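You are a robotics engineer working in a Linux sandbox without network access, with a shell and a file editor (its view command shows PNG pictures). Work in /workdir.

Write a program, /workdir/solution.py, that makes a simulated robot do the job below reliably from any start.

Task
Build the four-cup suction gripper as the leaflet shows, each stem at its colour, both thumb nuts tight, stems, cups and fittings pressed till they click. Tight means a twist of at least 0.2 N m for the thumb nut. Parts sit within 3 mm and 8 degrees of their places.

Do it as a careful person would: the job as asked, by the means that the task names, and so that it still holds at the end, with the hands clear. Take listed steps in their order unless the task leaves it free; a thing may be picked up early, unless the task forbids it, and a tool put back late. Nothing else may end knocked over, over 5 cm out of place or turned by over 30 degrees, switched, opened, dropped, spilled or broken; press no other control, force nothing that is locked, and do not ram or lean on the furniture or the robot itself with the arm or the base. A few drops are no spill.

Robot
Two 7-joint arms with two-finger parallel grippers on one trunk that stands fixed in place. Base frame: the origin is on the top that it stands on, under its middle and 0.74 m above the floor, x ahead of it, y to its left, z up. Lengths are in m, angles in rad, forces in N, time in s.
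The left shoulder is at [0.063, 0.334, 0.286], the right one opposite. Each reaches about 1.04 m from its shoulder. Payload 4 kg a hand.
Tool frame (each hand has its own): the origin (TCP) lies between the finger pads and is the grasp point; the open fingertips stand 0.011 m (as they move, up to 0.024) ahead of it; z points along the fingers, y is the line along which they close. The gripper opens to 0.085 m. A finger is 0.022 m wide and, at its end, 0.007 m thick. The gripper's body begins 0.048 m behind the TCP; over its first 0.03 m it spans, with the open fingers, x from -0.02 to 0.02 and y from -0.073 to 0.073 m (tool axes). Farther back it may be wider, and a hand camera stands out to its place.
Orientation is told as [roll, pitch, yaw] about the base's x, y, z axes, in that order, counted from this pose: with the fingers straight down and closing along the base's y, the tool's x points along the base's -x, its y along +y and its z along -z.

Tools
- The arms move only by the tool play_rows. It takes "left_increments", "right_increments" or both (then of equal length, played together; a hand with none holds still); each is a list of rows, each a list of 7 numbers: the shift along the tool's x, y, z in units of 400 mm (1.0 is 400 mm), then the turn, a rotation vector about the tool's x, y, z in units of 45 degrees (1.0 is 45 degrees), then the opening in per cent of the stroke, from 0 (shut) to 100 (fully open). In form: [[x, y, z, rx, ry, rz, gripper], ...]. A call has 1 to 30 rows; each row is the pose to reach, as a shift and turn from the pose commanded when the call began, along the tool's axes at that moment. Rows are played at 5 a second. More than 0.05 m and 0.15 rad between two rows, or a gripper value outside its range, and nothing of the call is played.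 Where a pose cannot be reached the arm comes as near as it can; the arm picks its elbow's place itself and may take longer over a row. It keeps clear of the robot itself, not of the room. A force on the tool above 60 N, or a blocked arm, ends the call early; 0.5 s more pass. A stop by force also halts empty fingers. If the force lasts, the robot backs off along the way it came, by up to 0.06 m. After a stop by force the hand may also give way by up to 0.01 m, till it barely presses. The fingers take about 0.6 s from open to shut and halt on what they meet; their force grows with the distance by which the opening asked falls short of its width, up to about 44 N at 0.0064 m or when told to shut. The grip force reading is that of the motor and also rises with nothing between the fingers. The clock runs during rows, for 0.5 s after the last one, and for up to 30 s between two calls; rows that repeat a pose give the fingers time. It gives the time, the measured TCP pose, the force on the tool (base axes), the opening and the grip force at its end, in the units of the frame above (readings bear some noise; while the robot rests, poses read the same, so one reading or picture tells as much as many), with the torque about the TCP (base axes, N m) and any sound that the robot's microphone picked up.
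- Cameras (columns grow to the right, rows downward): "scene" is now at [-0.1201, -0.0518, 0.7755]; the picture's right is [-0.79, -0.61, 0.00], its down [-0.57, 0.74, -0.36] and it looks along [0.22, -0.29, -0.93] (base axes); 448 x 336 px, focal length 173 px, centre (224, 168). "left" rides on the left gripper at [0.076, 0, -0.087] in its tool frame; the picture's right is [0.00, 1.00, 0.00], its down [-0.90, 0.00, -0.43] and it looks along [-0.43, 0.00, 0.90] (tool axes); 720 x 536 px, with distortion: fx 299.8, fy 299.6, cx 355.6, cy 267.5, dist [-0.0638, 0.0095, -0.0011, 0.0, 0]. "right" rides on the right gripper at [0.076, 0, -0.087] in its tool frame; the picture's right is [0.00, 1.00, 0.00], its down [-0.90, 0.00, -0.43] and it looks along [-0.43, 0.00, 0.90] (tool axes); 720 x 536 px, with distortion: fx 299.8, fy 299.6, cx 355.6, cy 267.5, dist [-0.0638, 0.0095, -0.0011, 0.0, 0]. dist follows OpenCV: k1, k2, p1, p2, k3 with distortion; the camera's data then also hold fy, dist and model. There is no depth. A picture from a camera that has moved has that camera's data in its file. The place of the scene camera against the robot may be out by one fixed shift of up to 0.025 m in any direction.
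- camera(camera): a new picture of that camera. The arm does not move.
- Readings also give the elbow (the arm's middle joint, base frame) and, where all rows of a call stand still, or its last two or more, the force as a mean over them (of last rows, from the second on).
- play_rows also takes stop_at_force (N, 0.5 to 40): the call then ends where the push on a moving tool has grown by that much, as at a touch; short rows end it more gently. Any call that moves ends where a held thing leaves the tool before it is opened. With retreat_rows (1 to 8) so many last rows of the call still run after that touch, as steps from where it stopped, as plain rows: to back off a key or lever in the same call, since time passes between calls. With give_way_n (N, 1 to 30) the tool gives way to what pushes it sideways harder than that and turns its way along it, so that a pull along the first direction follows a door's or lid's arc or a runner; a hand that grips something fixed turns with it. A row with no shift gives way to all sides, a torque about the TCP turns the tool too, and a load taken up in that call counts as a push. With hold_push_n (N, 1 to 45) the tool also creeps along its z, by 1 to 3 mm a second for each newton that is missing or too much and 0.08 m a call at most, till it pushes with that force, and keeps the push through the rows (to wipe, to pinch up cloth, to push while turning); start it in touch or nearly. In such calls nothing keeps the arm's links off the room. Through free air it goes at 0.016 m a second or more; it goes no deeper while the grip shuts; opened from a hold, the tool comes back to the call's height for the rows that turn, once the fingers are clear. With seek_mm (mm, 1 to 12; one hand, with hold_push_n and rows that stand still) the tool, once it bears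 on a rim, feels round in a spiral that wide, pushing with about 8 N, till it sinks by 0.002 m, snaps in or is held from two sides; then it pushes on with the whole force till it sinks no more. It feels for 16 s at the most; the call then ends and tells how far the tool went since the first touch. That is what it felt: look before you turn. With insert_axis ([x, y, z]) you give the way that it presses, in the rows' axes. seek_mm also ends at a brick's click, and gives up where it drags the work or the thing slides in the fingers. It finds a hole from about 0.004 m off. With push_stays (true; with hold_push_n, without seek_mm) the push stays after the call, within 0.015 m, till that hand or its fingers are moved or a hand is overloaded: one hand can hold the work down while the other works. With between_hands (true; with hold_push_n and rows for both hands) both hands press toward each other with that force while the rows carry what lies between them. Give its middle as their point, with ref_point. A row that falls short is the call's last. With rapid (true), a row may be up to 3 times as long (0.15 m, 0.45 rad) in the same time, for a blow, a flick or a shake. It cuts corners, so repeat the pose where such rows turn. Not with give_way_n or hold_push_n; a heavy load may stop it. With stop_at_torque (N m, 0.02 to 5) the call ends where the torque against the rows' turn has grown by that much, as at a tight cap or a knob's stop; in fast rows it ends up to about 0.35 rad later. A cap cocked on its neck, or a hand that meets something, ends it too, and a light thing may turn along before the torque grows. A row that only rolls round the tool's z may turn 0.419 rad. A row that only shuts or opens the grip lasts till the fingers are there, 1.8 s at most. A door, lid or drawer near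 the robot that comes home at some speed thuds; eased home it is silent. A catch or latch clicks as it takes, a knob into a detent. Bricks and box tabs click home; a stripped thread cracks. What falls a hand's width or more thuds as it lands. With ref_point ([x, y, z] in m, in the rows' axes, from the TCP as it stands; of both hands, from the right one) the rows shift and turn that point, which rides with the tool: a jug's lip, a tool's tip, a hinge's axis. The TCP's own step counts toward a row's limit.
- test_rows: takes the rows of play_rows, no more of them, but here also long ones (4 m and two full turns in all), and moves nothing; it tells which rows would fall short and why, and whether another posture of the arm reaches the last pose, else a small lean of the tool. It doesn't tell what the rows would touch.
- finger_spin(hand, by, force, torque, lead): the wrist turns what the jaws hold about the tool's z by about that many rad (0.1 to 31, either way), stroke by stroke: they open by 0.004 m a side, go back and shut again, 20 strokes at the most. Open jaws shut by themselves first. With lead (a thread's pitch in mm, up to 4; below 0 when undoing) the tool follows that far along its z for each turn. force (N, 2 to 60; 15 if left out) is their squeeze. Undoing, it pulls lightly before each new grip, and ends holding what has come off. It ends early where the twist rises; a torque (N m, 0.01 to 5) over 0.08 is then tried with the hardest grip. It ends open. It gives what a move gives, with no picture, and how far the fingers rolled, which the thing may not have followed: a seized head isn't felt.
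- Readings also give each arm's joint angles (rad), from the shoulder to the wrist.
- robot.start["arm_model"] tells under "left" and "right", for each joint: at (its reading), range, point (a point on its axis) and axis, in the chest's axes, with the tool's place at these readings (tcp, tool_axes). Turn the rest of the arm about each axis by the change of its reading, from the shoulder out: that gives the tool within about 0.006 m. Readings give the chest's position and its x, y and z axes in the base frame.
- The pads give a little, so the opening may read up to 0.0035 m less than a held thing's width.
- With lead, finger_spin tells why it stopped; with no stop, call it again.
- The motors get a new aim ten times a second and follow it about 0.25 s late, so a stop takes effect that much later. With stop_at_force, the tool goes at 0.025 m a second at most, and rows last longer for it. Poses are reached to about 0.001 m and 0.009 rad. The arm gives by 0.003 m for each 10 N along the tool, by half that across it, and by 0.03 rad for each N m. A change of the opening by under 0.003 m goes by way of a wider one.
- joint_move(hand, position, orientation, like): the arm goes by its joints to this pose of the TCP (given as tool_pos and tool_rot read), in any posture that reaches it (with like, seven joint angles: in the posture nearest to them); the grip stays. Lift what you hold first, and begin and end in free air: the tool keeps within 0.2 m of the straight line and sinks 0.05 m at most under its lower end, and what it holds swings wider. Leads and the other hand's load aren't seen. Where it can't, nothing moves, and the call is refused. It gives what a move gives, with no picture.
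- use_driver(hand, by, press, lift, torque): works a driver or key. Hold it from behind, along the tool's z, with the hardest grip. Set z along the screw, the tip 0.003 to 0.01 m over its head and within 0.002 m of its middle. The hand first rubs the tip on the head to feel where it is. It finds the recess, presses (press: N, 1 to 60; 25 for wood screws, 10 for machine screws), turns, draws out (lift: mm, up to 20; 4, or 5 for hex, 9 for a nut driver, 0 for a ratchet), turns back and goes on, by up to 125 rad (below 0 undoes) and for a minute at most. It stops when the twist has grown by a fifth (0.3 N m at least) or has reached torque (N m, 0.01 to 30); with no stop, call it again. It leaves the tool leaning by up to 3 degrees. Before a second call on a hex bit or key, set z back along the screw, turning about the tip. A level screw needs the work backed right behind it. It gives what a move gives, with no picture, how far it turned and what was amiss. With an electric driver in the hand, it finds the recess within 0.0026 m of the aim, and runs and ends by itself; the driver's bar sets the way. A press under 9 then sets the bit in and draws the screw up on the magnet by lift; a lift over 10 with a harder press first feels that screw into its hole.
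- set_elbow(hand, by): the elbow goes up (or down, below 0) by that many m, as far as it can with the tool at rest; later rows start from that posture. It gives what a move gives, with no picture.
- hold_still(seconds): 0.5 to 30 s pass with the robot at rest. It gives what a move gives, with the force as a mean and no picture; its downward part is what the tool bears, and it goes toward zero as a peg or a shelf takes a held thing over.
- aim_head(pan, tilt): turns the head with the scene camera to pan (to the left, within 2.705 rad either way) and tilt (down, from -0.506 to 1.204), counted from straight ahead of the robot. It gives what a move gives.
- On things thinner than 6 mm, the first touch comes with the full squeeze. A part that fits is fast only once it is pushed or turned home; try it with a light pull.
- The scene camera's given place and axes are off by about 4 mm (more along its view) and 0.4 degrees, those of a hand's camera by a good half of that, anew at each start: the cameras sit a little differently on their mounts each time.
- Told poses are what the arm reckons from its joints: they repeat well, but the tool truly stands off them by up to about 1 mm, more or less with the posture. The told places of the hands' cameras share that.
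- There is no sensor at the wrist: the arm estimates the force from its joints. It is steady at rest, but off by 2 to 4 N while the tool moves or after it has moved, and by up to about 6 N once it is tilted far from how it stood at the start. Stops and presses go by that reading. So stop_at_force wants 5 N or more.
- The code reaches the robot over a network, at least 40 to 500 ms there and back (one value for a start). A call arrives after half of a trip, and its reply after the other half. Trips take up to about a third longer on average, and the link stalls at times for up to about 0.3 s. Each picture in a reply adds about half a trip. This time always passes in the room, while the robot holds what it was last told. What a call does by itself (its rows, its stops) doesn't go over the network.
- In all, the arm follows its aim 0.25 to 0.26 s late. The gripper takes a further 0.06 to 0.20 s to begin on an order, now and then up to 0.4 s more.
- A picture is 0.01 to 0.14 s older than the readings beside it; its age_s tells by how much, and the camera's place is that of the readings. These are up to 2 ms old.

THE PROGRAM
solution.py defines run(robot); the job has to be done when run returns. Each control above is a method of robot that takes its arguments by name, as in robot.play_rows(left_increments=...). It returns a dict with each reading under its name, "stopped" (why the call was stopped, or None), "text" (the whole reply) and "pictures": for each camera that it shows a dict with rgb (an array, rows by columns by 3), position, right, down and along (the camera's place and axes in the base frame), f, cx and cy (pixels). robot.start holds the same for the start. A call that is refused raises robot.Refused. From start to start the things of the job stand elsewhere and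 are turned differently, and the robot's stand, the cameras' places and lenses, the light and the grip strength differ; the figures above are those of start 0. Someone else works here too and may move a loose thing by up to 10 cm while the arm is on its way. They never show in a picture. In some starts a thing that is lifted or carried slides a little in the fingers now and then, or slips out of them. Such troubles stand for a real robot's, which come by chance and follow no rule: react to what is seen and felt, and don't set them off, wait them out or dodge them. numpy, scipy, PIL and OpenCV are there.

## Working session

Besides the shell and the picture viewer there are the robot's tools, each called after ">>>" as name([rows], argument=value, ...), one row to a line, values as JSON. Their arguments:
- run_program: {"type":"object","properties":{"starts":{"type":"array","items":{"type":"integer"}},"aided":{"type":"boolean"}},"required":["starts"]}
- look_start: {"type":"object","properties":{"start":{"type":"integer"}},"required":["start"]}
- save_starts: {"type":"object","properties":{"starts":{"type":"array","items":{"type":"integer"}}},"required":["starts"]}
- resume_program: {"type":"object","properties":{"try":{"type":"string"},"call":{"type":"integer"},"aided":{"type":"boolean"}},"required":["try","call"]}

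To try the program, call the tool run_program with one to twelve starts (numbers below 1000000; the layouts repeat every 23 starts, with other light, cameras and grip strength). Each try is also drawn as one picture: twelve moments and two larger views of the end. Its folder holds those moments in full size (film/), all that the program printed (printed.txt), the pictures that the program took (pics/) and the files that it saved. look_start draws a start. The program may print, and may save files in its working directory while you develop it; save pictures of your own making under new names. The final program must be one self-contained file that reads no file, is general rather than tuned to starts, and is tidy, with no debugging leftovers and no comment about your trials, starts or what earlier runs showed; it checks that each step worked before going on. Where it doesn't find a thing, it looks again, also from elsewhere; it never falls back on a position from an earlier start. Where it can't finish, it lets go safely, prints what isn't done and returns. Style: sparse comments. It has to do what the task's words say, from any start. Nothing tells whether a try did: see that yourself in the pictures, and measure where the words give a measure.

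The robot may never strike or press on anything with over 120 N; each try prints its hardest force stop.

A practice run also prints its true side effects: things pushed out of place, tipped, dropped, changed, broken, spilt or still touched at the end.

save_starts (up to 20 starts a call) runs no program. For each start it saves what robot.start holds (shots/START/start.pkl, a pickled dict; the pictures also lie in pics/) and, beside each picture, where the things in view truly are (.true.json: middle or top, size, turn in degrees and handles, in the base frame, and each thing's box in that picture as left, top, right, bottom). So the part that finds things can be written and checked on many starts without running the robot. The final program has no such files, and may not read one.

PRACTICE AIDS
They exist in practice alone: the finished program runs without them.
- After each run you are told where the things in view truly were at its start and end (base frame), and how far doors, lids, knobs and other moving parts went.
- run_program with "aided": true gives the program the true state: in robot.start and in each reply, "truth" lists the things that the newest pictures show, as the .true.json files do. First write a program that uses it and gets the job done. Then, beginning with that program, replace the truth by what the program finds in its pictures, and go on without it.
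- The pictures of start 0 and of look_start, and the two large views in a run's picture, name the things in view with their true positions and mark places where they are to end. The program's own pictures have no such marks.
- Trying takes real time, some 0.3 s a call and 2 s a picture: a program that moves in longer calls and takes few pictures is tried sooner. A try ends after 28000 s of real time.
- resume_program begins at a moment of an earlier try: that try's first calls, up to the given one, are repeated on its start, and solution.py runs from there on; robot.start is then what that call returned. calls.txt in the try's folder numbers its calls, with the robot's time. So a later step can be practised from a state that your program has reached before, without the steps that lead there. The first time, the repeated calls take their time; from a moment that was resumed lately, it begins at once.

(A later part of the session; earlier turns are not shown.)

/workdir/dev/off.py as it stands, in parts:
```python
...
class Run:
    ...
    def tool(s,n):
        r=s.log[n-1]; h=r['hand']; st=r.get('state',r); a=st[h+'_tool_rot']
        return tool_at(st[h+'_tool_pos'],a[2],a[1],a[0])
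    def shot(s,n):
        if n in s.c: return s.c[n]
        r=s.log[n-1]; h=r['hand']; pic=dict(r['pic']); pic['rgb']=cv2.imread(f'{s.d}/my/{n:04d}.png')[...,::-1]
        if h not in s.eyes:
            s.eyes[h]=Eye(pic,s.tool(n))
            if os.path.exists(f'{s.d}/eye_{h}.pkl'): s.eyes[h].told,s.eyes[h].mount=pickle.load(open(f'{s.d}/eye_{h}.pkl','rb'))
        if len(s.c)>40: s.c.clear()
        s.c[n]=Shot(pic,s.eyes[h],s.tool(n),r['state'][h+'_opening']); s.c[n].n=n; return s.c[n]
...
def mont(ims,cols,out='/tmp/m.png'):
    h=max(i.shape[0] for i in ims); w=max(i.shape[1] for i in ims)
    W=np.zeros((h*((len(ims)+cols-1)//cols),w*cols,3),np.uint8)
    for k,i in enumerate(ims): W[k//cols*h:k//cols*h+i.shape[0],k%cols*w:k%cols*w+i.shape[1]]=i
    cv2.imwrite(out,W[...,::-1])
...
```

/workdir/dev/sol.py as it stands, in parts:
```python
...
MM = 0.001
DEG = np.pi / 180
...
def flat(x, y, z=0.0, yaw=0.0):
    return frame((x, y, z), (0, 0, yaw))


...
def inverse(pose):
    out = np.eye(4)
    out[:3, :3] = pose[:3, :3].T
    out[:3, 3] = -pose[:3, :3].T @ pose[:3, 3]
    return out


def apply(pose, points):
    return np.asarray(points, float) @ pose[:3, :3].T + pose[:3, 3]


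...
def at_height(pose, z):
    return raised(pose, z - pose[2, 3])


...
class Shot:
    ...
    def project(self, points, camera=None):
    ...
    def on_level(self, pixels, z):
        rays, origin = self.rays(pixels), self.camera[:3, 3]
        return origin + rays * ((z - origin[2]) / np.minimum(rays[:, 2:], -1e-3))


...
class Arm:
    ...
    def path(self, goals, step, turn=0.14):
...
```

```bash
cd /workdir && cat dev/e2.py dev/kin.py dev/mont.py
```

```text
CACHE='/workdir/dev/cache.pkl'
class T:
    def __init__(s,robot):
        s.L=Link(robot)
        fresh=robot.start['clock']==0
        if not fresh:
            s.c=_pk.load(open(CACHE,'rb')); st=robot.start
            st['arm_model']=s.c['model']; st['pictures']={h:s.c['pic'] for h in ('left','right')}
        s.l=Arm(s.L,'left'); s.r=Arm(s.L,'right')
        if fresh: s.c={'model':robot.start['arm_model'],'pic':robot.start['pictures']['right']}
        else: s.r.eye.told,s.r.eye.mount=s.c['eye']; s.r.grip=s.r.opening if s.r.read('grip_force')<3 else 0; s.body=s.c['body']
    def setup(s):
        r,l,L=s.r,s.l,s.L; sh=[]
        for p,y in (([0.18,-0.58,0.12],90),([0.16,-0.62,0.10],180),([0.18,-0.66,0.12],250)):
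            r.travel(tool_at(p,y*DEG),0.12); sh.append(r.look())
        G=tpose(truth(L,'gasket')[0]); P=tpose(truth(L,'port plate')[0]); e=r.eye
        def scene(v):
            m=e.told@frame(v[:3],v[3:6])
            return [Sight(q,o,X,camera=q.tool@m) for q in sh for o,X in ((GASKET.shape,G@flat(v[6],v[7],v[8],v[9])),(PLATE.shape,P@flat(v[10],v[11],v[8],v[12])))]
        v,sc=fit(scene,[.002]*3+[.005]*3+[.003,.003,.0001,.02,.003,.003,.02],(8,6,4,3,2,1.5,1.5)); note('cal',sc,v*1000)
        e.mount=e.told@frame(v[:3],v[3:6])
        r.travel(tool_at([0.2,-0.66,0.15],np.pi),0.12)
        b=tpose(truth(L,'gripper body')[0]); c=b[:3,3]; a=yaw_of(b)
        l.move(tool_at([c[0]+0.03,c[1]+0.06,0.13],a,0.44),tool_at([c[0],c[1]+0.02,0.085],a,0.44),rest=1)
        l.move(tool_at([c[0],c[1]+0.005,0.04],a,0.44),step=0.02)
        l.set_grip(0)
        l.move(tool_at([0.32,-0.305,0.041],np.pi/2,0.44),step=0.008,rest=3,free=False)
        l.set_grip(STROKE,free=False)
        l.move(raised(l.aim,0.06))
        l.move(tool_at([0.45,0.35,0.25],np.pi/2))
        r.travel(tool_at([0.32,-0.31,0.12],np.pi),0.12); q=r.look()
        s.body=tpose(truth(L,'gripper body')[0]); s.refit(q)
        s.c.update(eye=(e.told,e.mount),body=s.body); _pk.dump(s.c,open(CACHE,'wb'))
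    def refit(s,q,others=(),plate=False):
        def scene(v):
            B=s.body@flat(*v); Pl=raised(B,GASKET_TOP*MM)
            Ga=raised(B,BODY_TOP*MM)
            if plate=='g': return [Sight(q,GASKET.shape,Ga,others),Sight(q,BODY,B,others+((GASKET.shape,Ga),))]
            return [Sight(q,PLATE.shape,Pl,others)] if plate else [Sight(q,BODY,B,others)]
        v,sc=fit(scene,[.003,.003,.0005,.02]); s.body=s.body@flat(*v); note('body',round(sc,2),v*1000,s.body[:3,3],yaw_of(s.body)/DEG)
    def settle(s,goal,tol=0.00025):
        for i in range(3):
            if apart_flat(s.r.pose,goal)<tol and apart(s.r.pose,goal)<2*tol: break
            s.r.move(goal)
    def pick(s,kind,P,yaw=np.pi,H=0.13,grip=0):
        r=s.r; up=kind.tips*MM+finger_reach(kind.width*MM); r.grip=(kind.width+14)*MM
        r.travel(tool_at(P[:3,3]+UP*(kind.height*MM+0.05),yaw),H); q=r.look()
        sheet=kind in (GASKET,PLATE)
        v,sc=fit(lambda v:[Sight(q,kind.shape,P@flat(v[0],v[1],0,v[2]))],[.003,.003,.02 if sheet else 1e-6]); P=P@flat(v[0],v[1],0,v[2]); note('part',kind.name,round(sc,2),v*1000,P[:3,3])
        if sheet: yaw=yaw_of(P)
        G=tool_at(P[:3,3]+UP*up,yaw)
        r.move(at_height(G,r.aim[2,3]-0.01),G,step=0.012,rest=1)
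        r.set_grip(grip)
        held=inverse(r.pose)@P; note('held',held[:3,3]*1000)
        if not sheet: held[:3,:3]=np.diag([-1.,1,-1])
        held[1,3]=0
        r.move(raised(r.aim,0.02),step=0.007)
        return held
    def inhand(s,q,kind,held):
        piv=frame((0,0,0.018))
        H=lambda v: piv@frame(v[:3],v[3:])@inverse(piv)@held
        v,sc=fit(lambda v:[Sight(q,kind.shape,q.tool@H(v))],[.001,.001,.001,.02,.05,.02],(4,3,2,1.5)); note('inhand',round(sc,2),v*1000)
        t=[t for t in LOG[-1].get('truth',[]) if kind.name in t['name'] and norm(np.array(t['centre'])-q.tool[:3,3])<0.05]
        note('expect',apply(q.tool@held,(0,0,kind.height*MM/2)),[(k['centre'],k['tilt']) for k in t])
        return H(v)
    def bring(s,kind,held,u,z,gap=30,plate=False,H=0.13):
        r=s.r; sheet=kind in (GASKET,PLATE)
        tool=lambda z:s.body@flat(u*MM,0,z*MM,0 if sheet else np.pi/2)@inverse(held)
        r.travel(shifted(tool(z+gap),(-0.06,0,0.03) if sheet else (0,0,0)),H); q=r.look(); s.refit(q,((kind.shape,q.tool@held),),plate); h=s.inhand(q,kind,held)
        held=h if sheet else frame(h[:3,3],(0,np.pi,0))
        r.move(tool(z+gap-8),tool(z+2),step=0.01,rest=1); note('goal',tool(z)[:3,3]*1000)
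        return tool
    def check(s,name,H=0.12):
        s.r.move(at_height(s.r.aim,H),step=0.02); s.r.look()
        note('truth',[(t['name'],t['centre'],t['foot_top_z'],t['tilt'],t['yaw']) for t in LOG[-1]['truth'] if (name in t['name'] or 'body' in t['name']) and -0.46<t['centre'][1]<-0.15])
import numpy as np, pickle
from scipy.spatial.transform import Rotation as Rot
from scipy.optimize import least_squares
R0=np.diag([-1.,1,-1])
def rmat(rpy): return Rot.from_euler('xyz',rpy).as_matrix()@R0
def rpy(R): return Rot.from_matrix(R@R0).as_euler('xyz')
class Kin:
    def __init__(s,start,h):
        m=start['arm_model'][h]; s.c=np.array(start['chest position'])
        s.at=np.array(m['at']); s.rng=np.array(m['range']); s.pt=np.array(m['point'])+s.c
        s.ax=np.array(m['axis']); s.ax/=np.linalg.norm(s.ax,axis=1)[:,None]
        s.tcp=np.array(m['tcp'])+s.c; s.R=np.array(m['tool_axes']).T
    def fk(s,q,full=False):
        R=np.eye(3);t=np.zeros(3);P=[]
        for i in range(7):
            P.append(R@s.pt[i]+t)
            Ri=Rot.from_rotvec(s.ax[i]*(q[i]-s.at[i])).as_matrix()
            t=t+R@(s.pt[i]-Ri@s.pt[i]);R=R@Ri
        return (R@s.tcp+t,R@s.R,P) if full else (R@s.tcp+t,R@s.R)
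    def ik(s,p,R,q0,m=0.0):
        def f(q):
            a,B=s.fk(q); return np.r_[a-p,0.3*Rot.from_matrix(B@R.T).as_rotvec(),1e-4*(q-q0)]
        r=least_squares(f,np.clip(q0,s.rng[:,0]+m+1e-6,s.rng[:,1]-m-1e-6),bounds=(s.rng[:,0]+m,s.rng[:,1]-m))
        return r.x,np.linalg.norm(r.fun[:6])
import sys
from PIL import Image, ImageDraw
# usage: mont.py out cols scale [crop=l,t,r,b] files...
out,cols,sc=sys.argv[1],int(sys.argv[2]),float(sys.argv[3]); fs=sys.argv[4:]
crop=None
if fs[0].startswith('crop='): crop=tuple(map(int,fs[0][5:].split(','))); fs=fs[1:]
ims=[Image.open(f).convert('RGB') for f in fs]
if crop: ims=[m.crop(crop) for m in ims]
w=int(max(m.size[0] for m in ims)*sc); h=int(max(m.size[1] for m in ims)*sc)
W=Image.new('RGB',(w*cols,h*((len(ims)+cols-1)//cols)))
for i,m in enumerate(ims):
    m=m.resize((int(m.size[0]*sc),int(m.size[1]*sc)),Image.BICUBIC)
    ImageDraw.Draw(m).text((3,3),fs[i].split('/')[-1][:-4],fill=(255,255,0))
    W.paste(m,((i%cols)*w,(i//cols)*h))
W.save(out)
```

```bash
cd /workdir && python3 dev/mont.py /tmp/m.png 2 1 runs/019_start24/my/0004.png runs/019_start24/my/0012.png runs/019_start24/my/0014.png runs/019_start24/my/0016.png && cat runs/019_start24/trace.txt | cut -c1-210 | head -90; cat dev/e3.py dev/col.py
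```

```text
#1 2.6 l   p[449.8, 350.2, 300.1] r[-0.002, -0.002, 0.0] F[-0.7, -0.7, -1.2] T[0.27, -0.16, 0.23] o0.0852 g0.0 
#2 7.4 r   p[233.3, -638.2, 189.7] r[0.003, 0.0, 2.485] F[-2.4, -0.4, -0.2] T[0.15, -0.59, -0.1] o0.0852 g0.1 
#3 9.5 r   p[240.4, -599.5, 170.1] r[0.002, 0.0, -3.138] F[-3.7, -1.1, 0.3] T[0.17, -0.63, 0.05] o0.0852 g0.0 
#4 camera right 
#5 13.7 r   p[179.5, -560.5, 120.0] r[-0.002, -0.003, 1.567] F[-0.1, -0.9, 0.2] T[0.39, -0.2, 0.0] o0.0852 g0.0 
#6 camera right 
#7 17.9 r   p[159.7, -619.6, 99.9] r[-0.002, -0.005, 3.14] F[0.0, 0.3, 1.1] T[0.18, -0.11, 0.01] o0.0852 g0.2 
#8 camera right 
#9 21.8 r   p[179.7, -680.1, 120.2] r[0.004, 0.0, -1.749] F[-1.5, -0.5, -0.8] T[0.09, -0.31, -0.15] o0.0852 g0.1 
#10 camera right 
#11 26.0 r   p[310.1, -309.6, 169.6] r[0.004, 0.0, 3.141] F[-3.1, -1.5, -1.9] T[0.42, -0.73, -0.13] o0.0852 g0.1 
#12 camera right 
#13 29.6 r   p[240.4, -20.0, 170.3] r[0.004, 0.0, 3.14] F[-2.2, 0.3, 0.2] T[0.2, -0.47, -0.1] o0.0852 g0.0 
#14 camera right 
#15 33.3 r   p[190.3, 39.7, 150.6] r[0.0, 0.002, 1.918] F[-0.3, -0.2, -1.3] T[0.17, -0.19, -0.19] o0.0852 g0.1 
#16 camera right 
#17 39.3 r   p[240.9, -517.3, 129.4] r[-0.004, -0.004, 3.142] F[-1.9, 1.1, -0.9] T[0.16, -0.19, -0.19] o0.0324 g0.1 
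#18 40.6 r   p[240.9, -516.2, 71.9] r[-0.004, -0.005, 3.14] F[0.2, 1.6, -0.2] T[-0.05, -0.07, 0.08] o0.0324 g0.0 
#19 camera right 
#20 42.4 r   p[240.6, -517.2, 38.1] r[0.0, 0.0, 3.14] F[-0.6, 0.6, -0.3] T[0.0, -0.15, -0.05] o0.0324 g0.1 
#21 43.7 r   p[240.8, -517.4, 38.4] r[0.0, 0.0, 3.14] F[-1.6, 0.5, -1.1] T[-0.07, -0.44, -0.07] o0.018 g32.1 
#22 45.0 r   p[241.1, -517.4, 59.2] r[0.002, 0.0, 3.14] F[-1.1, -0.3, -0.3] T[0.33, -0.32, -0.19] o0.018 g31.7 
#23 47.8 r   p[241.0, -517.0, 58.7] r[-0.004, 0.0, 3.14] F[-2.3, 1.8, -1.6] T[0.09, -0.43, -0.08] o0.0 g25.9 {'heard': 'thud'}
#24 48.7 r  {'stop_at_force': 8} p[241.1, -517.2, 59.0] r[0.002, 0.0, 3.14] F[-1.0, 1.8, -1.5] T[-0.04, -0.25, -0.17] o0.0 g25.5 {'stopped': 'row 1: the held thing left the tool'}
#25 50.0 r   p[241.2, -517.3, 59.0] r[0.002, 0.0, 3.14] F[-1.1, 1.5, -1.5] T[0.0, -0.19, -0.15] o0.032 g0.0 
#26 54.3 r   p[184.1, -618.9, 73.4] r[-0.002, -0.004, 1.516] F[-1.5, 1.7, -0.5] T[-0.12, -0.36, -0.01] o0.066 g0.0 
#27 camera right 
#28 56.3 r   p[183.5, -618.8, 37.7] r[0.004, 0.002, 1.517] F[0.1, 0.4, -1.4] T[0.06, -0.13, 0.03] o0.066 g0.1 
#29 57.9 r   p[183.7, -618.5, 37.7] r[0.004, 0.002, 1.517] F[0.2, 0.2, -0.1] T[0.16, -0.16, -0.08] o0.052 g31.9 
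#30 59.2 r   p[184.5, -619.1, 57.8] r[0.004, 0.002, 1.517] F[-0.4, 1.9, -3.5] T[-0.03, 0.03, -0.09] o0.052 g31.9 
#31 62.0 r   p[184.0, -619.2, 57.7] r[0.0, -0.004, 1.517] F[-0.4, 2.0, -1.4] T[-0.16, -0.21, -0.05] o0.052 g31.7 
#32 63.7 r  {'stop_at_force': 8} p[184.2, -619.0, 38.2] r[0.002, -0.004, 1.518] F[-1.6, 1.8, 0.2] T[-0.06, -0.33, 0.0] o0.052 g31.5 
#33 64.8 r   p[184.2, -619.1, 38.2] r[-0.005, 0.002, 1.517] F[-1.2, 1.4, 0.6] T[-0.17, -0.28, -0.04] o0.0664 g0.0 
#34 69.4 r   p[237.4, -591.3, 73.0] r[0.002, 0.0, -3.138] F[-1.6, 0.9, -1.1] T[0.02, -0.2, -0.05] o0.0384 g0.1 
#35 camera right 
#36 71.3 r   p[236.5, -591.5, 35.0] r[0.0, -0.002, -3.138] F[-0.9, 0.6, 1.3] T[0.06, -0.24, 0.16] o0.0384 g0.0 
#37 72.7 r   p[236.5, -591.7, 35.4] r[0.002, -0.002, -3.138] F[-0.9, 0.2, 1.4] T[-0.06, -0.2, 0.1] o0.0256 g31.9 
#38 74.0 r   p[236.7, -591.8, 56.4] r[0.002, 0.0, -3.138] F[-2.3, -0.2, -2.3] T[0.22, -0.43, -0.21] o0.0256 g32.2 
#39 76.7 r   p[236.3, -593.2, 110.0] r[0.002, 0.005, -3.14] F[-0.2, 1.9, 0.0] T[-0.11, -0.12, 0.0] o0.0 g22.9 {'stopped': 'row 10: the held thing left the tool', 'heard': 'thud'}
#40 camera right 
#41 81.4 r   p[260.0, -84.2, 102.0] r[0.002, -0.002, -3.14] F[0.0, 1.4, 0.4] T[-0.1, -0.03, -0.02] o0.03 g0.0 
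#42 camera right 
#43 83.3 r   p[259.9, -85.6, 60.9] r[0.002, -0.004, -3.142] F[-0.9, 1.5, -0.2] T[0.05, -0.14, -0.05] o0.03 g0.0 
#44 84.5 r   p[259.9, -85.5, 61.1] r[0.002, -0.002, -3.14] F[-0.7, 1.6, 0.1] T[0.04, -0.12, -0.03] o0.0168 g31.5 
#45 85.8 r   p[260.3, -85.4, 81.1] r[0.0, 0.0, 3.142] F[-2.4, 2.1, -2.3] T[-0.15, -0.48, -0.12] o0.0168 g31.9 
#46 88.5 r   p[260.8, -85.0, 81.2] r[-0.005, 0.002, -3.142] F[0.2, -0.2, -0.7] T[0.18, 0.02, -0.05] o0.0168 g31.5 
#47 90.3 r  {'stop_at_force': 8} p[260.0, -85.0, 61.9] r[-0.005, 0.0, 3.142] F[-0.5, -0.3, 1.6] T[0.11, -0.23, 0.01] o0.0168 g32.3 
#48 91.4 r   p[260.0, -85.0, 62.1] r[-0.005, 0.002, 3.142] F[-0.9, -0.1, 1.4] T[0.05, -0.3, 0.01] o0.03 g0.1 
#49 93.9 r   p[122.1, 24.4, 113.9] r[0.002, 0.002, 3.14] F[-3.4, 1.3, -0.2] T[0.0, -0.6, 0.02] o0.03 g0.0 
#50 camera right 
#51 96.0 r   p[122.6, 24.0, 64.9] r[0.002, 0.002, 3.14] F[-2.2, 2.2, 0.0] T[-0.02, -0.43, 0.01] o0.03 g0.0 
#52 97.2 r   p[122.6, 24.1, 65.1] r[0.0, 0.002, 3.14] F[-1.8, 2.8, 0.0] T[-0.04, -0.37, -0.05] o0.016 g32.0 
#53 98.5 r   p[122.2, 23.6, 85.0] r[0.0, 0.002, 3.14] F[-1.5, 0.1, -2.4] T[0.14, -0.26, -0.25] o0.016 g31.7 
#54 101.6 r   p[122.7, 24.6, 85.0] r[0.0, -0.002, 3.141] F[-1.3, 0.3, -2.2] T[0.06, -0.38, -0.1] o0.016 g31.9 
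#55 103.3 r  {'stop_at_force': 8} p[122.0, 24.3, 65.7] r[0.0, -0.002, 3.141] F[-1.8, -0.4, -1.8] T[0.21, -0.24, -0.06] o0.016 g32.1 
#56 105.4 r   p[122.0, 24.2, 65.8] r[0.0, -0.002, 3.141] F[-1.1, 0.1, -2.0] T[0.24, -0.21, -0.25] o0.0296 g0.0 
#57 106.5 r   p[121.6, 23.6, 146.6] r[-0.003, 0.0, 3.142] F[0.0, 0.1, -3.1] T[0.15, -0.17, -0.05] o0.0296 g0.1 
def run(robot):
    VERBOSE[0]=False
    L=Link(robot); r=Arm(L,'right'); l=Arm(L,'left')
    l.move(tool_at([0.45,0.35,0.3],0))
    for p,y in (([0.24,-0.60,0.17],180),([0.18,-0.56,0.12],90),([0.16,-0.62,0.10],180),([0.18,-0.68,0.12],260),([0.31,-0.31,0.17],180),([0.24,-0.02,0.17],180),([0.19,0.04,0.15],110)):
        r.travel(tool_at(p,y*DEG),0.12); r.look()
    for name,kind in (('filter plug',PLUG),('gasket',GASKET),('thumb nut',NUT),('hose coupler',COUPLER),('red cup stem',STEM),('bellows cup',CUP)):
        t=truth(L,name)
        if not t: print('no',name); continue
        P=tpose(t[-1]); yaw=yaw_of(P) if kind is GASKET else np.pi
        r.grip=(kind.width+14)*MM
        r.travel(tool_at(P[:3,3]+UP*(kind.height*MM+0.05),yaw),0.13); r.look()
        near=lambda: min((t for t in LOG[-1]['truth'] if t['name']==name),key=lambda t:norm(np.array(t['centre'])-P[:3,3]),default=None)
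        G=tool_at(P[:3,3]+UP*(kind.tips*MM+finger_reach(kind.width*MM)),yaw)
        if near() is None or apart(tpose(near()),P)>0.003: print('moved before hover',name,P[:3,3],near(),len(LOG)); continue
        r.move(G,step=0.012)
        if apart(tpose(near()),P)>0.003: print('moved after hover',name,P[:3,3],near(),len(LOG)); continue
        r.set_grip(0); up=at_height(G,0.13)
        r.move(raised(G,0.02),step=0.007)
        q=r.move(up,shifted(up,(0.12,0,0)),up,raised(G,0.02)); t=near()
        d=np.array(t['centre'])-P[:3,3]-UP*(0.02+kind.height*MM/2)
        if q['stopped'] or norm(d)>0.002 or t['tilt']>4: print(name,len(LOG),q['stopped'],q.get('heard'),r.opening,d,t['tilt'])
        if q['stopped']: r.look(); continue
        r.move(raised(G,0.001),step=0.004,stop_at_force=8); r.set_grip((kind.width+14)*MM)
    r.move(raised(r.aim,0.08))
import sys; sys.path.insert(0,'/workdir/dev')
from off import *
spots={'filter plug':[('plugtop',(0,0,14)),('plugside',(8.9,0,7))],'gasket':[('gasket',(15,0,4))],'port plate':[('plate',(0,16,10)),('p_red',(18,-96,10)),('p_yel',(18,-32,10)),('p_grn',(18,32,10)),('p_blu',(18,96,10))],'thumb nut':[('nut',(0,8,15)),('board',(30,0,0))],
'hose coupler':[('cring',(0,5.7,39.5)),('cside',(8,0,26))],'vacuum sensor':[('sensor',(0,7,32.5))],'brass silencer':[('siltop',(0,0,42)),('silside',(7,0,30))],'bellows cup':[('cup',(0,13,32))],'gripper body':[('body',(15,0,34)),('table',(90,0,0))]}
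for c in ('red','yellow','green','blue'): spots[c+' cup stem']=[(c,(7.9,0,30))]
out={}
for run in [(19,s) for s in range(23,29)]+[8]:
    R=Run(run)
    for k in R.cams():
        q=R.shot(k)
        for t in R.log[k-1]['truth']:
            if t['tilt']>5: continue
            for n,d in spots.get(t['name'],[]):
                p=np.array([*t['centre'][:2],t['foot_top_z'][0]])+np.array(d)*MM; px=q.project(p)
                e=q.camera[:3,3]-p
                if ('side' in n or n in('red','yellow','green','blue')) and e[0]<0.3*norm(e): continue
                if sample(cv2.erode(q.free,np.ones((15,15))),px[None])[0]>0.99 and norm(e)<0.32 and e[2]>0.75*norm(e):
                    out.setdefault(n,{}).setdefault(run,[]).append(cv2.cvtColor(sample(q.smooth,px[None])[None]/255,cv2.COLOR_RGB2HSV)[0,0])
for n,d in out.items():
    print(f'{n:9}',' | '.join('%3.0f %.2f %.2f'%tuple(np.median([((a[0]+30)%360-30,a[1],a[2]) for a in v],0)) for v in d.values()))
R=Run((19,26)); q=R.shot(12); print(q.on_level([(100,104),(360,100),(700,108)],0)); q=R.shot(4); print(q.on_level([(718,230),(660,330)],0))
```

View /tmp/m.png

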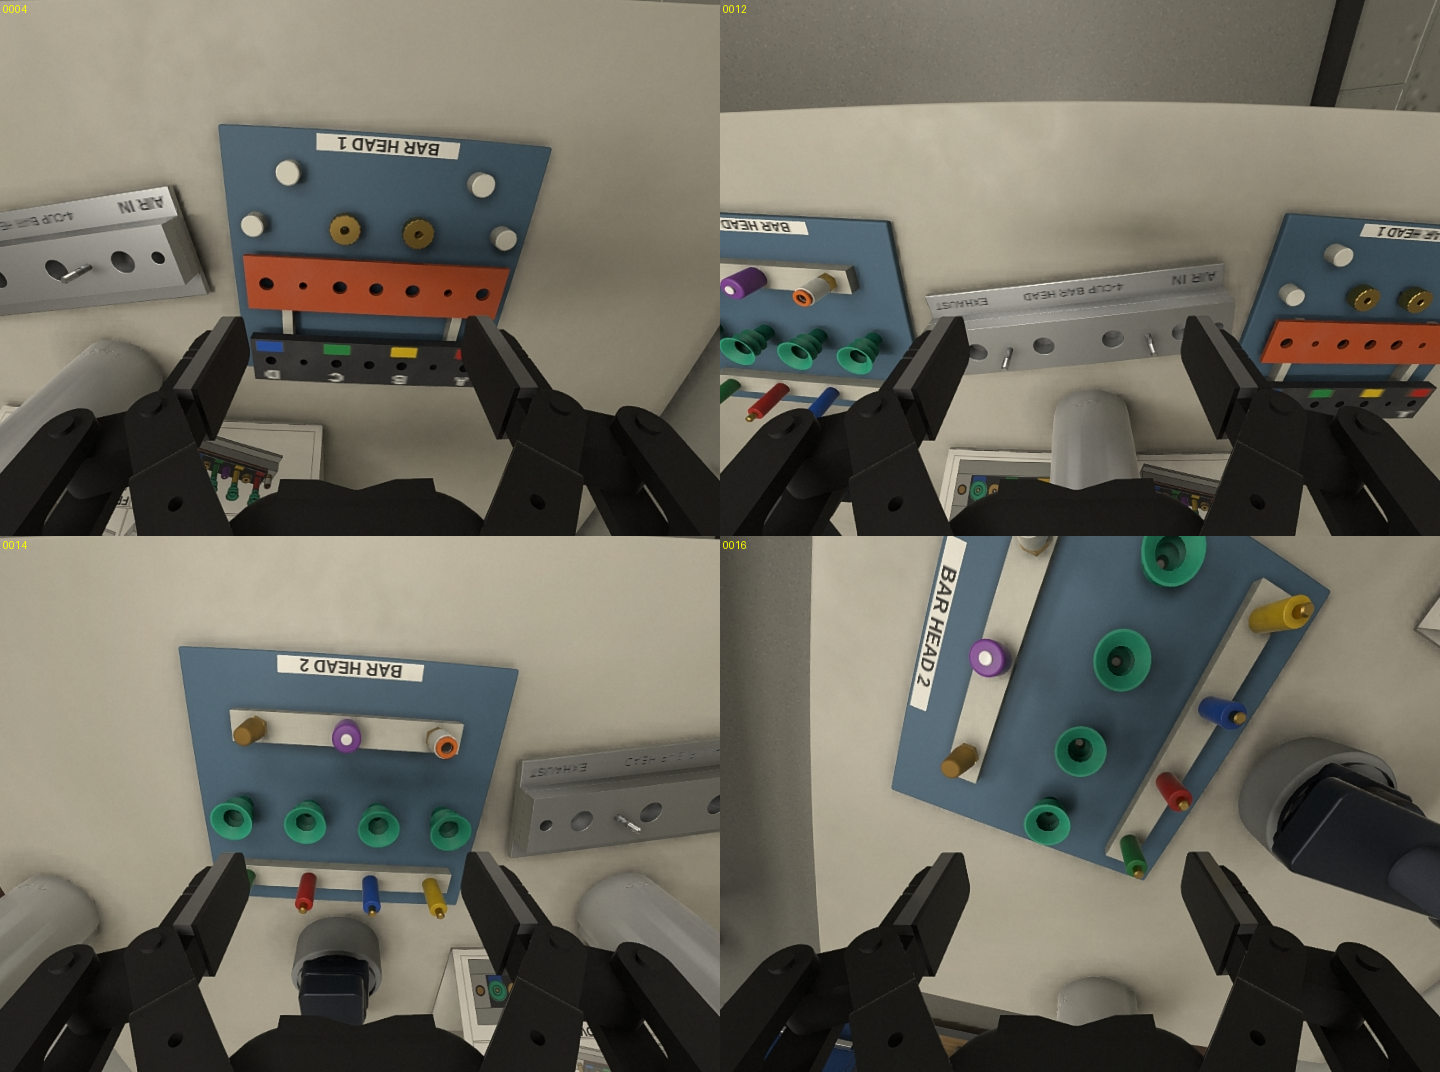

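```bash
cd /workdir && cat > /tmp/b.py <<'E'
import sys; sys.path.insert(0,'/workdir/dev')
from off import *
R=Run((19,24))
for k in (4,14):
    for t in R.log[k-1]['truth']:
        if not any(w in t['name'] for w in ('plug','nut','cup')): print({a:b for a,b in t.items() if a!='box' and a!='boxes'})
def ortho(q,P,z,hx,hy,s=3):
    u,v=np.meshgrid(np.arange(-hx,hx,1/s),np.arange(-hy,hy,1/s))
    pts=apply(P,np.stack([u,v,z+0*u],-1)*MM); px=q.project(pts).astype(np.float32)
    im=cv2.remap(q.rgb,px,None,cv2.INTER_LINEAR).astype(np.uint8)
    for x in range(-hx,hx,10):
        for y in range(-hy,hy,10): cv2.circle(im,((x+hx)*s,(y+hy)*s),2 if x%50==0 and y%50==0 else 1,(255,0,255) if x%50==0 or y%50==0 else (0,0,0),-1)
    return im
ims=[]
for k,zs in ((6,(20,)),(14,(20,))):
    b=[t for t in R.log[k-1]['truth'] if 'board' in t['name'] and abs(t['centre'][1]-R.tool(k)[1,3])<0.2][0]
    P=flat(*b['centre'][:2],0,b['yaw']*DEG)
    for z in zs: ims.append(ortho(R.shot(k),P,z,140,150,2))
mont(ims,2)
E
python3 /tmp/b.py; ls runs/018_start8 runs/018_start8/film
```

```text
{'name': 'gripper body', 'centre': [0.203, -0.313, 0.03], 'size': [0.284, 0.104, 0.061], 'yaw': 97.0, 'tilt': 0, 'foot_top_z': [0.0, 0.061]}
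{'name': 'gasket', 'centre': [0.184, -0.619, 0.022], 'size': [0.228, 0.052, 0.004], 'yaw': 87.0, 'tilt': 0, 'foot_top_z': [0.02, 0.024]}
{'name': 'port plate', 'centre': [0.102, -0.614, 0.025], 'size': [0.228, 0.052, 0.01], 'yaw': 87.0, 'tilt': 0, 'foot_top_z': [0.02, 0.03]}
{'name': 'hose coupler', 'centre': [0.26, -0.085, 0.031], 'size': [0.017, 0.018, 0.04], 'yaw': 86.0, 'tilt': 0, 'foot_top_z': [0.011, 0.051]}
{'name': 'vacuum sensor', 'centre': [0.264, -0.015, 0.029], 'size': [0.021, 0.021, 0.035], 'yaw': 86.0, 'tilt': 0, 'foot_top_z': [0.011, 0.046]}
{'name': 'brass silencer', 'centre': [0.269, 0.055, 0.033], 'size': [0.017, 0.018, 0.043], 'yaw': 86.0, 'tilt': 0, 'foot_top_z': [0.011, 0.054]}
{'name': 'gripper body', 'centre': [0.203, -0.313, 0.03], 'size': [0.284, 0.104, 0.061], 'yaw': 97.0, 'tilt': 0, 'foot_top_z': [0.0, 0.061]}
{'name': 'gasket', 'centre': [0.184, -0.619, 0.022], 'size': [0.228, 0.052, 0.004], 'yaw': 87.0, 'tilt': 0, 'foot_top_z': [0.02, 0.024]}
{'name': 'port plate', 'centre': [0.102, -0.614, 0.025], 'size': [0.228, 0.052, 0.01], 'yaw': 87.0, 'tilt': 0, 'foot_top_z': [0.02, 0.03]}
{'name': 'hose coupler', 'centre': [0.26, -0.085, 0.031], 'size': [0.017, 0.018, 0.04], 'yaw': 86.0, 'tilt': 0, 'foot_top_z': [0.011, 0.051]}
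{'name': 'vacuum sensor', 'centre': [0.264, -0.015, 0.029], 'size': [0.021, 0.021, 0.035], 'yaw': 86.0, 'tilt': 0, 'foot_top_z': [0.011, 0.046]}
{'name': 'brass silencer', 'centre': [0.269, 0.055, 0.033], 'size': [0.017, 0.018, 0.043], 'yaw': 86.0, 'tilt': 0, 'foot_top_z': [0.011, 0.054]}
runs/018_start8:
calls.txt
film
film.png
log.pkl
my
pics
printed.txt
solution.py
trace.txt

runs/018_start8/film:
00_376s.png
01_396s.png
02_396s.png
03_418s.png
04_418s.png
05_441s.png
06_441s.png
07_465s.png
08_465s.png
09_490s.png
10_490s.png
11_512s.pngTraceback (most recent call last):
  File "/tmp/b.py", line 16, in <module>
    b=[t for t in R.log[k-1]['truth'] if 'board' in t['name'] and abs(t['centre'][1]-R.tool(k)[1,3])<0.2][0]
      ~~~~~~~~~~~~~~~~~~~~~~~~~~~~~~~~~~~~~~~~~~~~~~~~~~~~~~~~~~~~~~~~~~~~~~~~~~~~~~~~~~~~~~~~~~~~~~~~~~~^^^
IndexError: list index out of range
```

View /tmp/m.png

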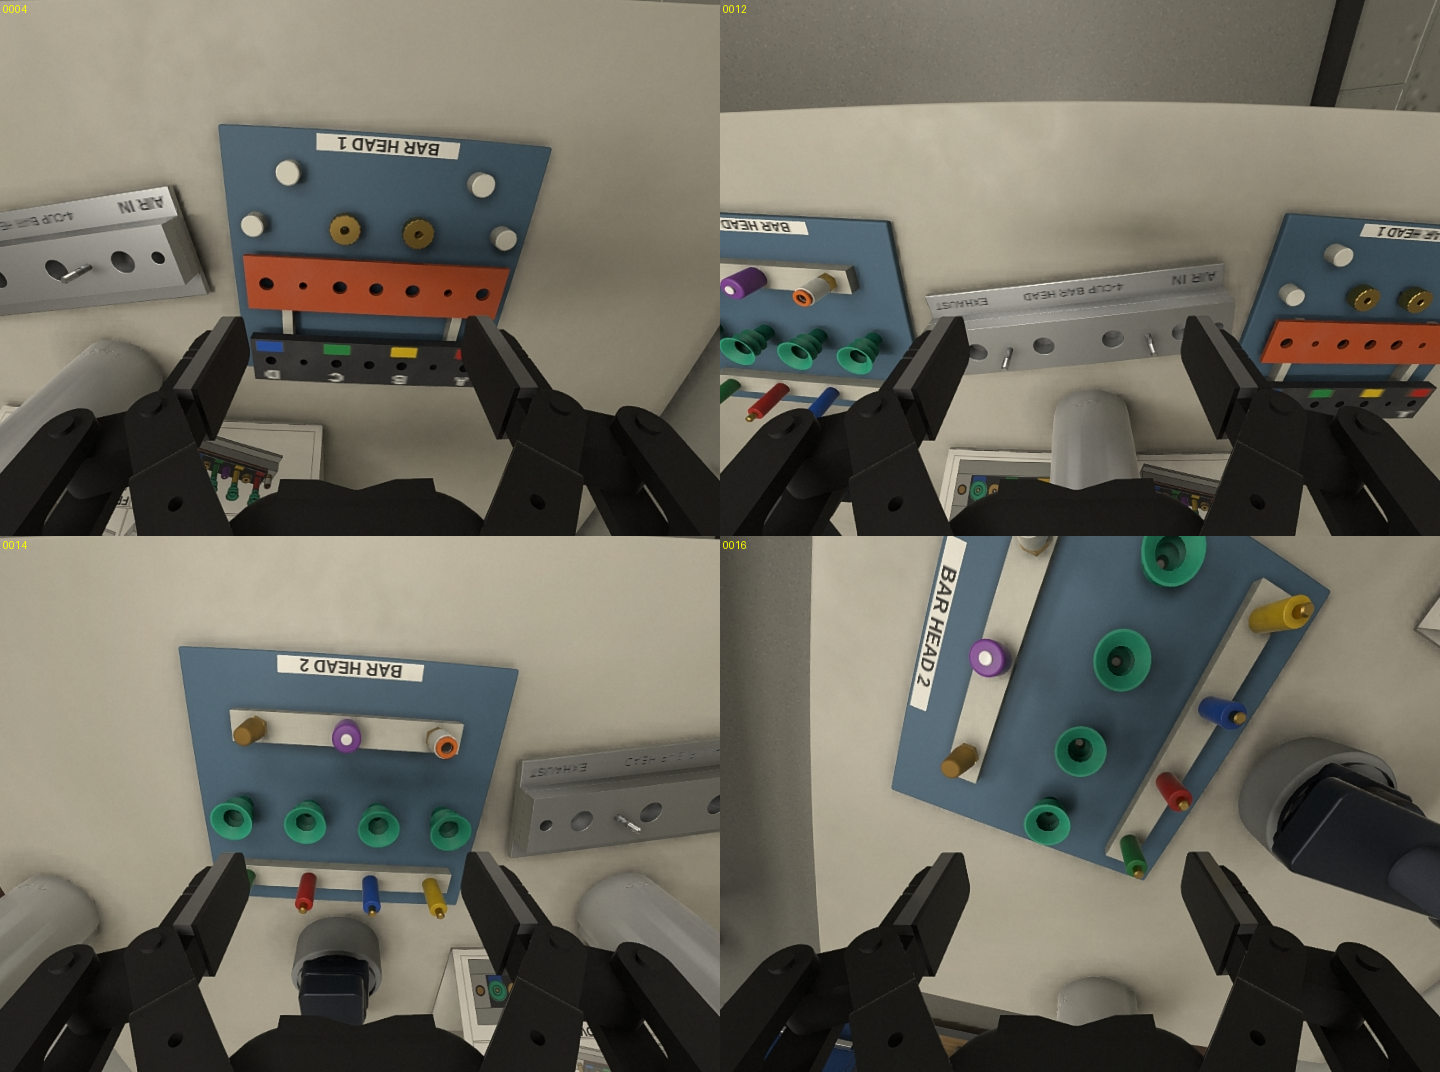

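```bash
cd /workdir && cat >> dev/off.py <<'E'
def ortho(q,P,z,hx,hy,s=3,grid=True):
    u,v=np.meshgrid(np.arange(-hx,hx,1/s),np.arange(-hy,hy,1/s))
    pts=apply(P,np.stack([u,v,z+0*u],-1)*MM); px=q.project(pts).astype(np.float32)
    im=cv2.remap(q.rgb,px,None,cv2.INTER_LINEAR).astype(np.uint8)
    for x in range(-hx,hx,10):
        for y in range(-hy,hy,10):
            if grid: cv2.circle(im,((x+hx)*s,(y+hy)*s),2 if x%50==0 and y%50==0 else 1,(255,0,255) if x%50==0 or y%50==0 else (0,0,0),-1)
    return im
def tp(t): return flat(t['centre'][0], t['centre'][1], t['foot_top_z'][0], t['yaw'] * DEG)
E
cat > /tmp/b.py <<'E'
import sys; sys.path.insert(0,'/workdir/dev')
from off import *
R=Run((19,24))
T={t['name']:t for t in R.log[3]['truth']}
G=at_height(tp(T['gasket']),0); S=at_height(tp(T['vacuum sensor']),0)
def loc(P,k,px,z): print(apply(inverse(P),R.shot(k).on_level(px,z*MM))[:,:2].round(4)*1000)
loc(G,4,[(219,124),(551,148),(246,366)],8); loc(G,4,[(282,320),(293,320),(447,328),(459,328)],20)
loc(S,14,[(179,110),(518,134),(456,369)],8); loc(S,14,[(230,174),(463,188),(458,217),(232,204),(451,340),(449,355)],20)
loc(S,16,[(609,55),(424,343),(171,253)],8); loc(S,16,[(543,42),(388,318),(257,246)],20)
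a=ortho(R.shot(8),G,20,140,130,2); b=ortho(R.shot(16),S@flat(0,.06),20,140,130,2)
import glob
c=cv2.imread(sorted(glob.glob('runs/018_start8/film/*'))[5])[...,::-1]; d=cv2.imread(sorted(glob.glob('runs/018_start8/film/*'))[6])[...,::-1]; print(c.shape)
mont([a,b,c,d],2)
E
python3 /tmp/b.py
```

```text
[[ 131.3 -128.2]
 [-130.2 -126.2]
 [ 135.1  116. ]]
[[ 88.   42. ]
 [ 77.4  41.3]
 [-72.9  43. ]
 [-84.8  42.5]]
[[ 132.8  -57. ]
 [-128.8  -57.2]
 [-130.9  185.1]]
[[  93.   -13.1]
 [ -89.4  -14.2]
 [ -90.3    9.4]
 [  93.8   10.6]
 [-110.8  135.2]
 [-112.9  154.7]]
[[-132.5  182.4]
 [ 127.8  184.5]
 [ 131.3  -58.5]]
[[-113.1  132. ]
 [ 108.5  134.2]
 [  89.2   10. ]]
(400, 640, 3)
```

View /tmp/m.png

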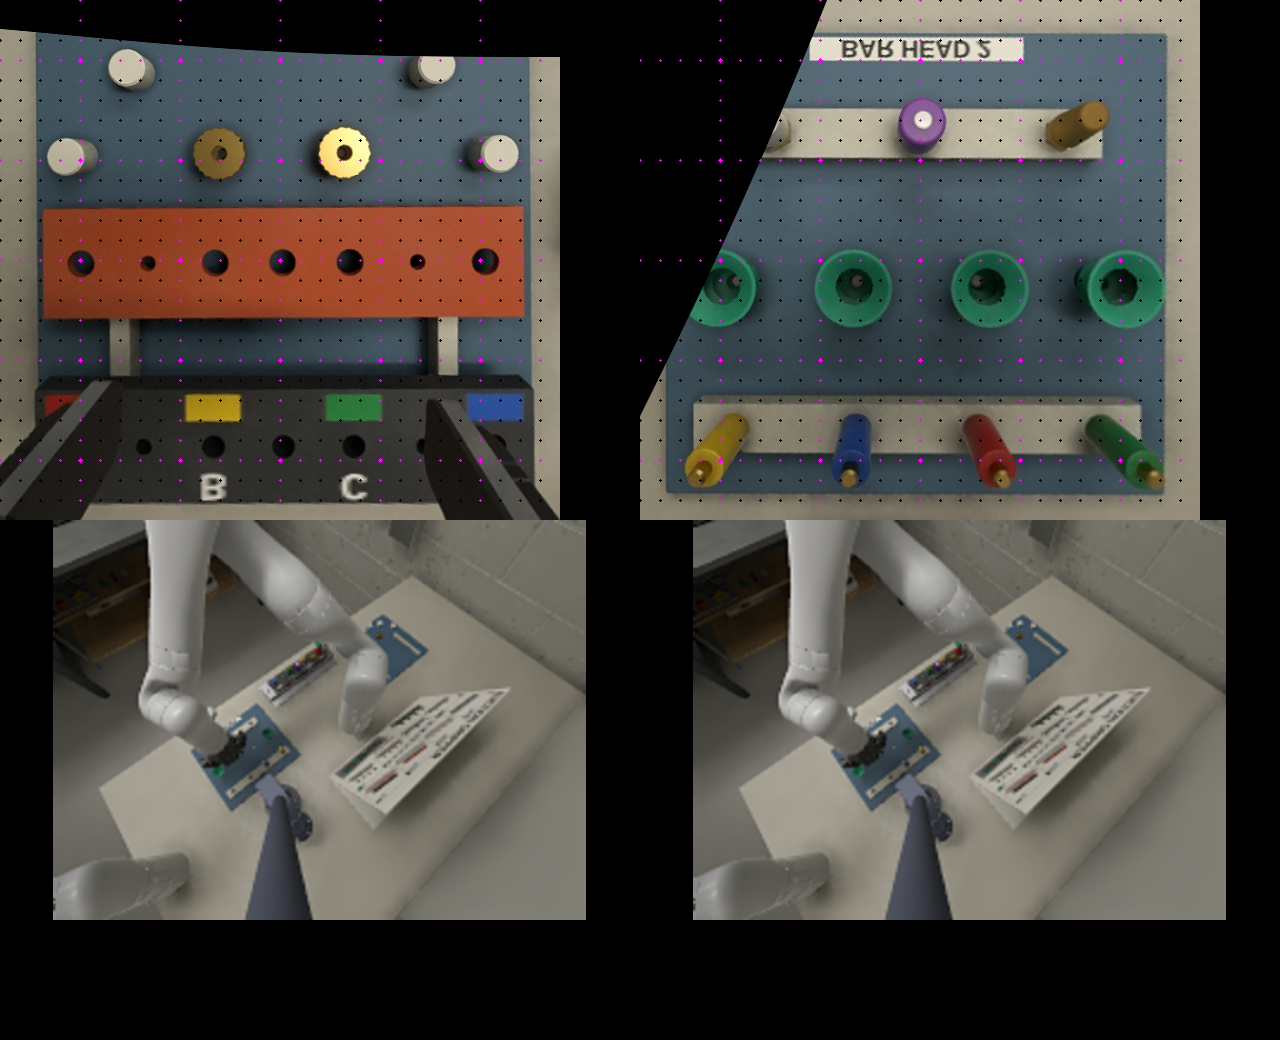

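```bash
cd /workdir && ls runs/004_start1/pics runs/005_start1/pics runs/006_start1/pics runs/007_start1/pics | grep png | tr '\n' ' '; python3 dev/mont.py /tmp/m.png 3 1 start0/pics/000_scene.png shots/3/pics/*scene.png shots/7/pics/*scene.png runs/018_start8/film/0[3,7,9]*.png
```

```text
000_left.png 000_right.png 000_scene.png 003_right.png 000_left.png 000_right.png 000_scene.png 002_right.png 004_right.png 007_right.png 009_right.png 011_right.png 013_right.png 016_right.png 018_right.png 020_right.png 022_right.png 025_right.png 027_left.png 030_left.png 032_left.png 034_left.png 036_left.png 039_left.png 041_left.png 043_left.png 046_left.png 048_left.png 050_left.png 000_left.png 000_right.png 000_scene.png 002_left.png 007_left.png 014_left.png 000_left.png 000_right.png 000_scene.png 018_right.png 
```

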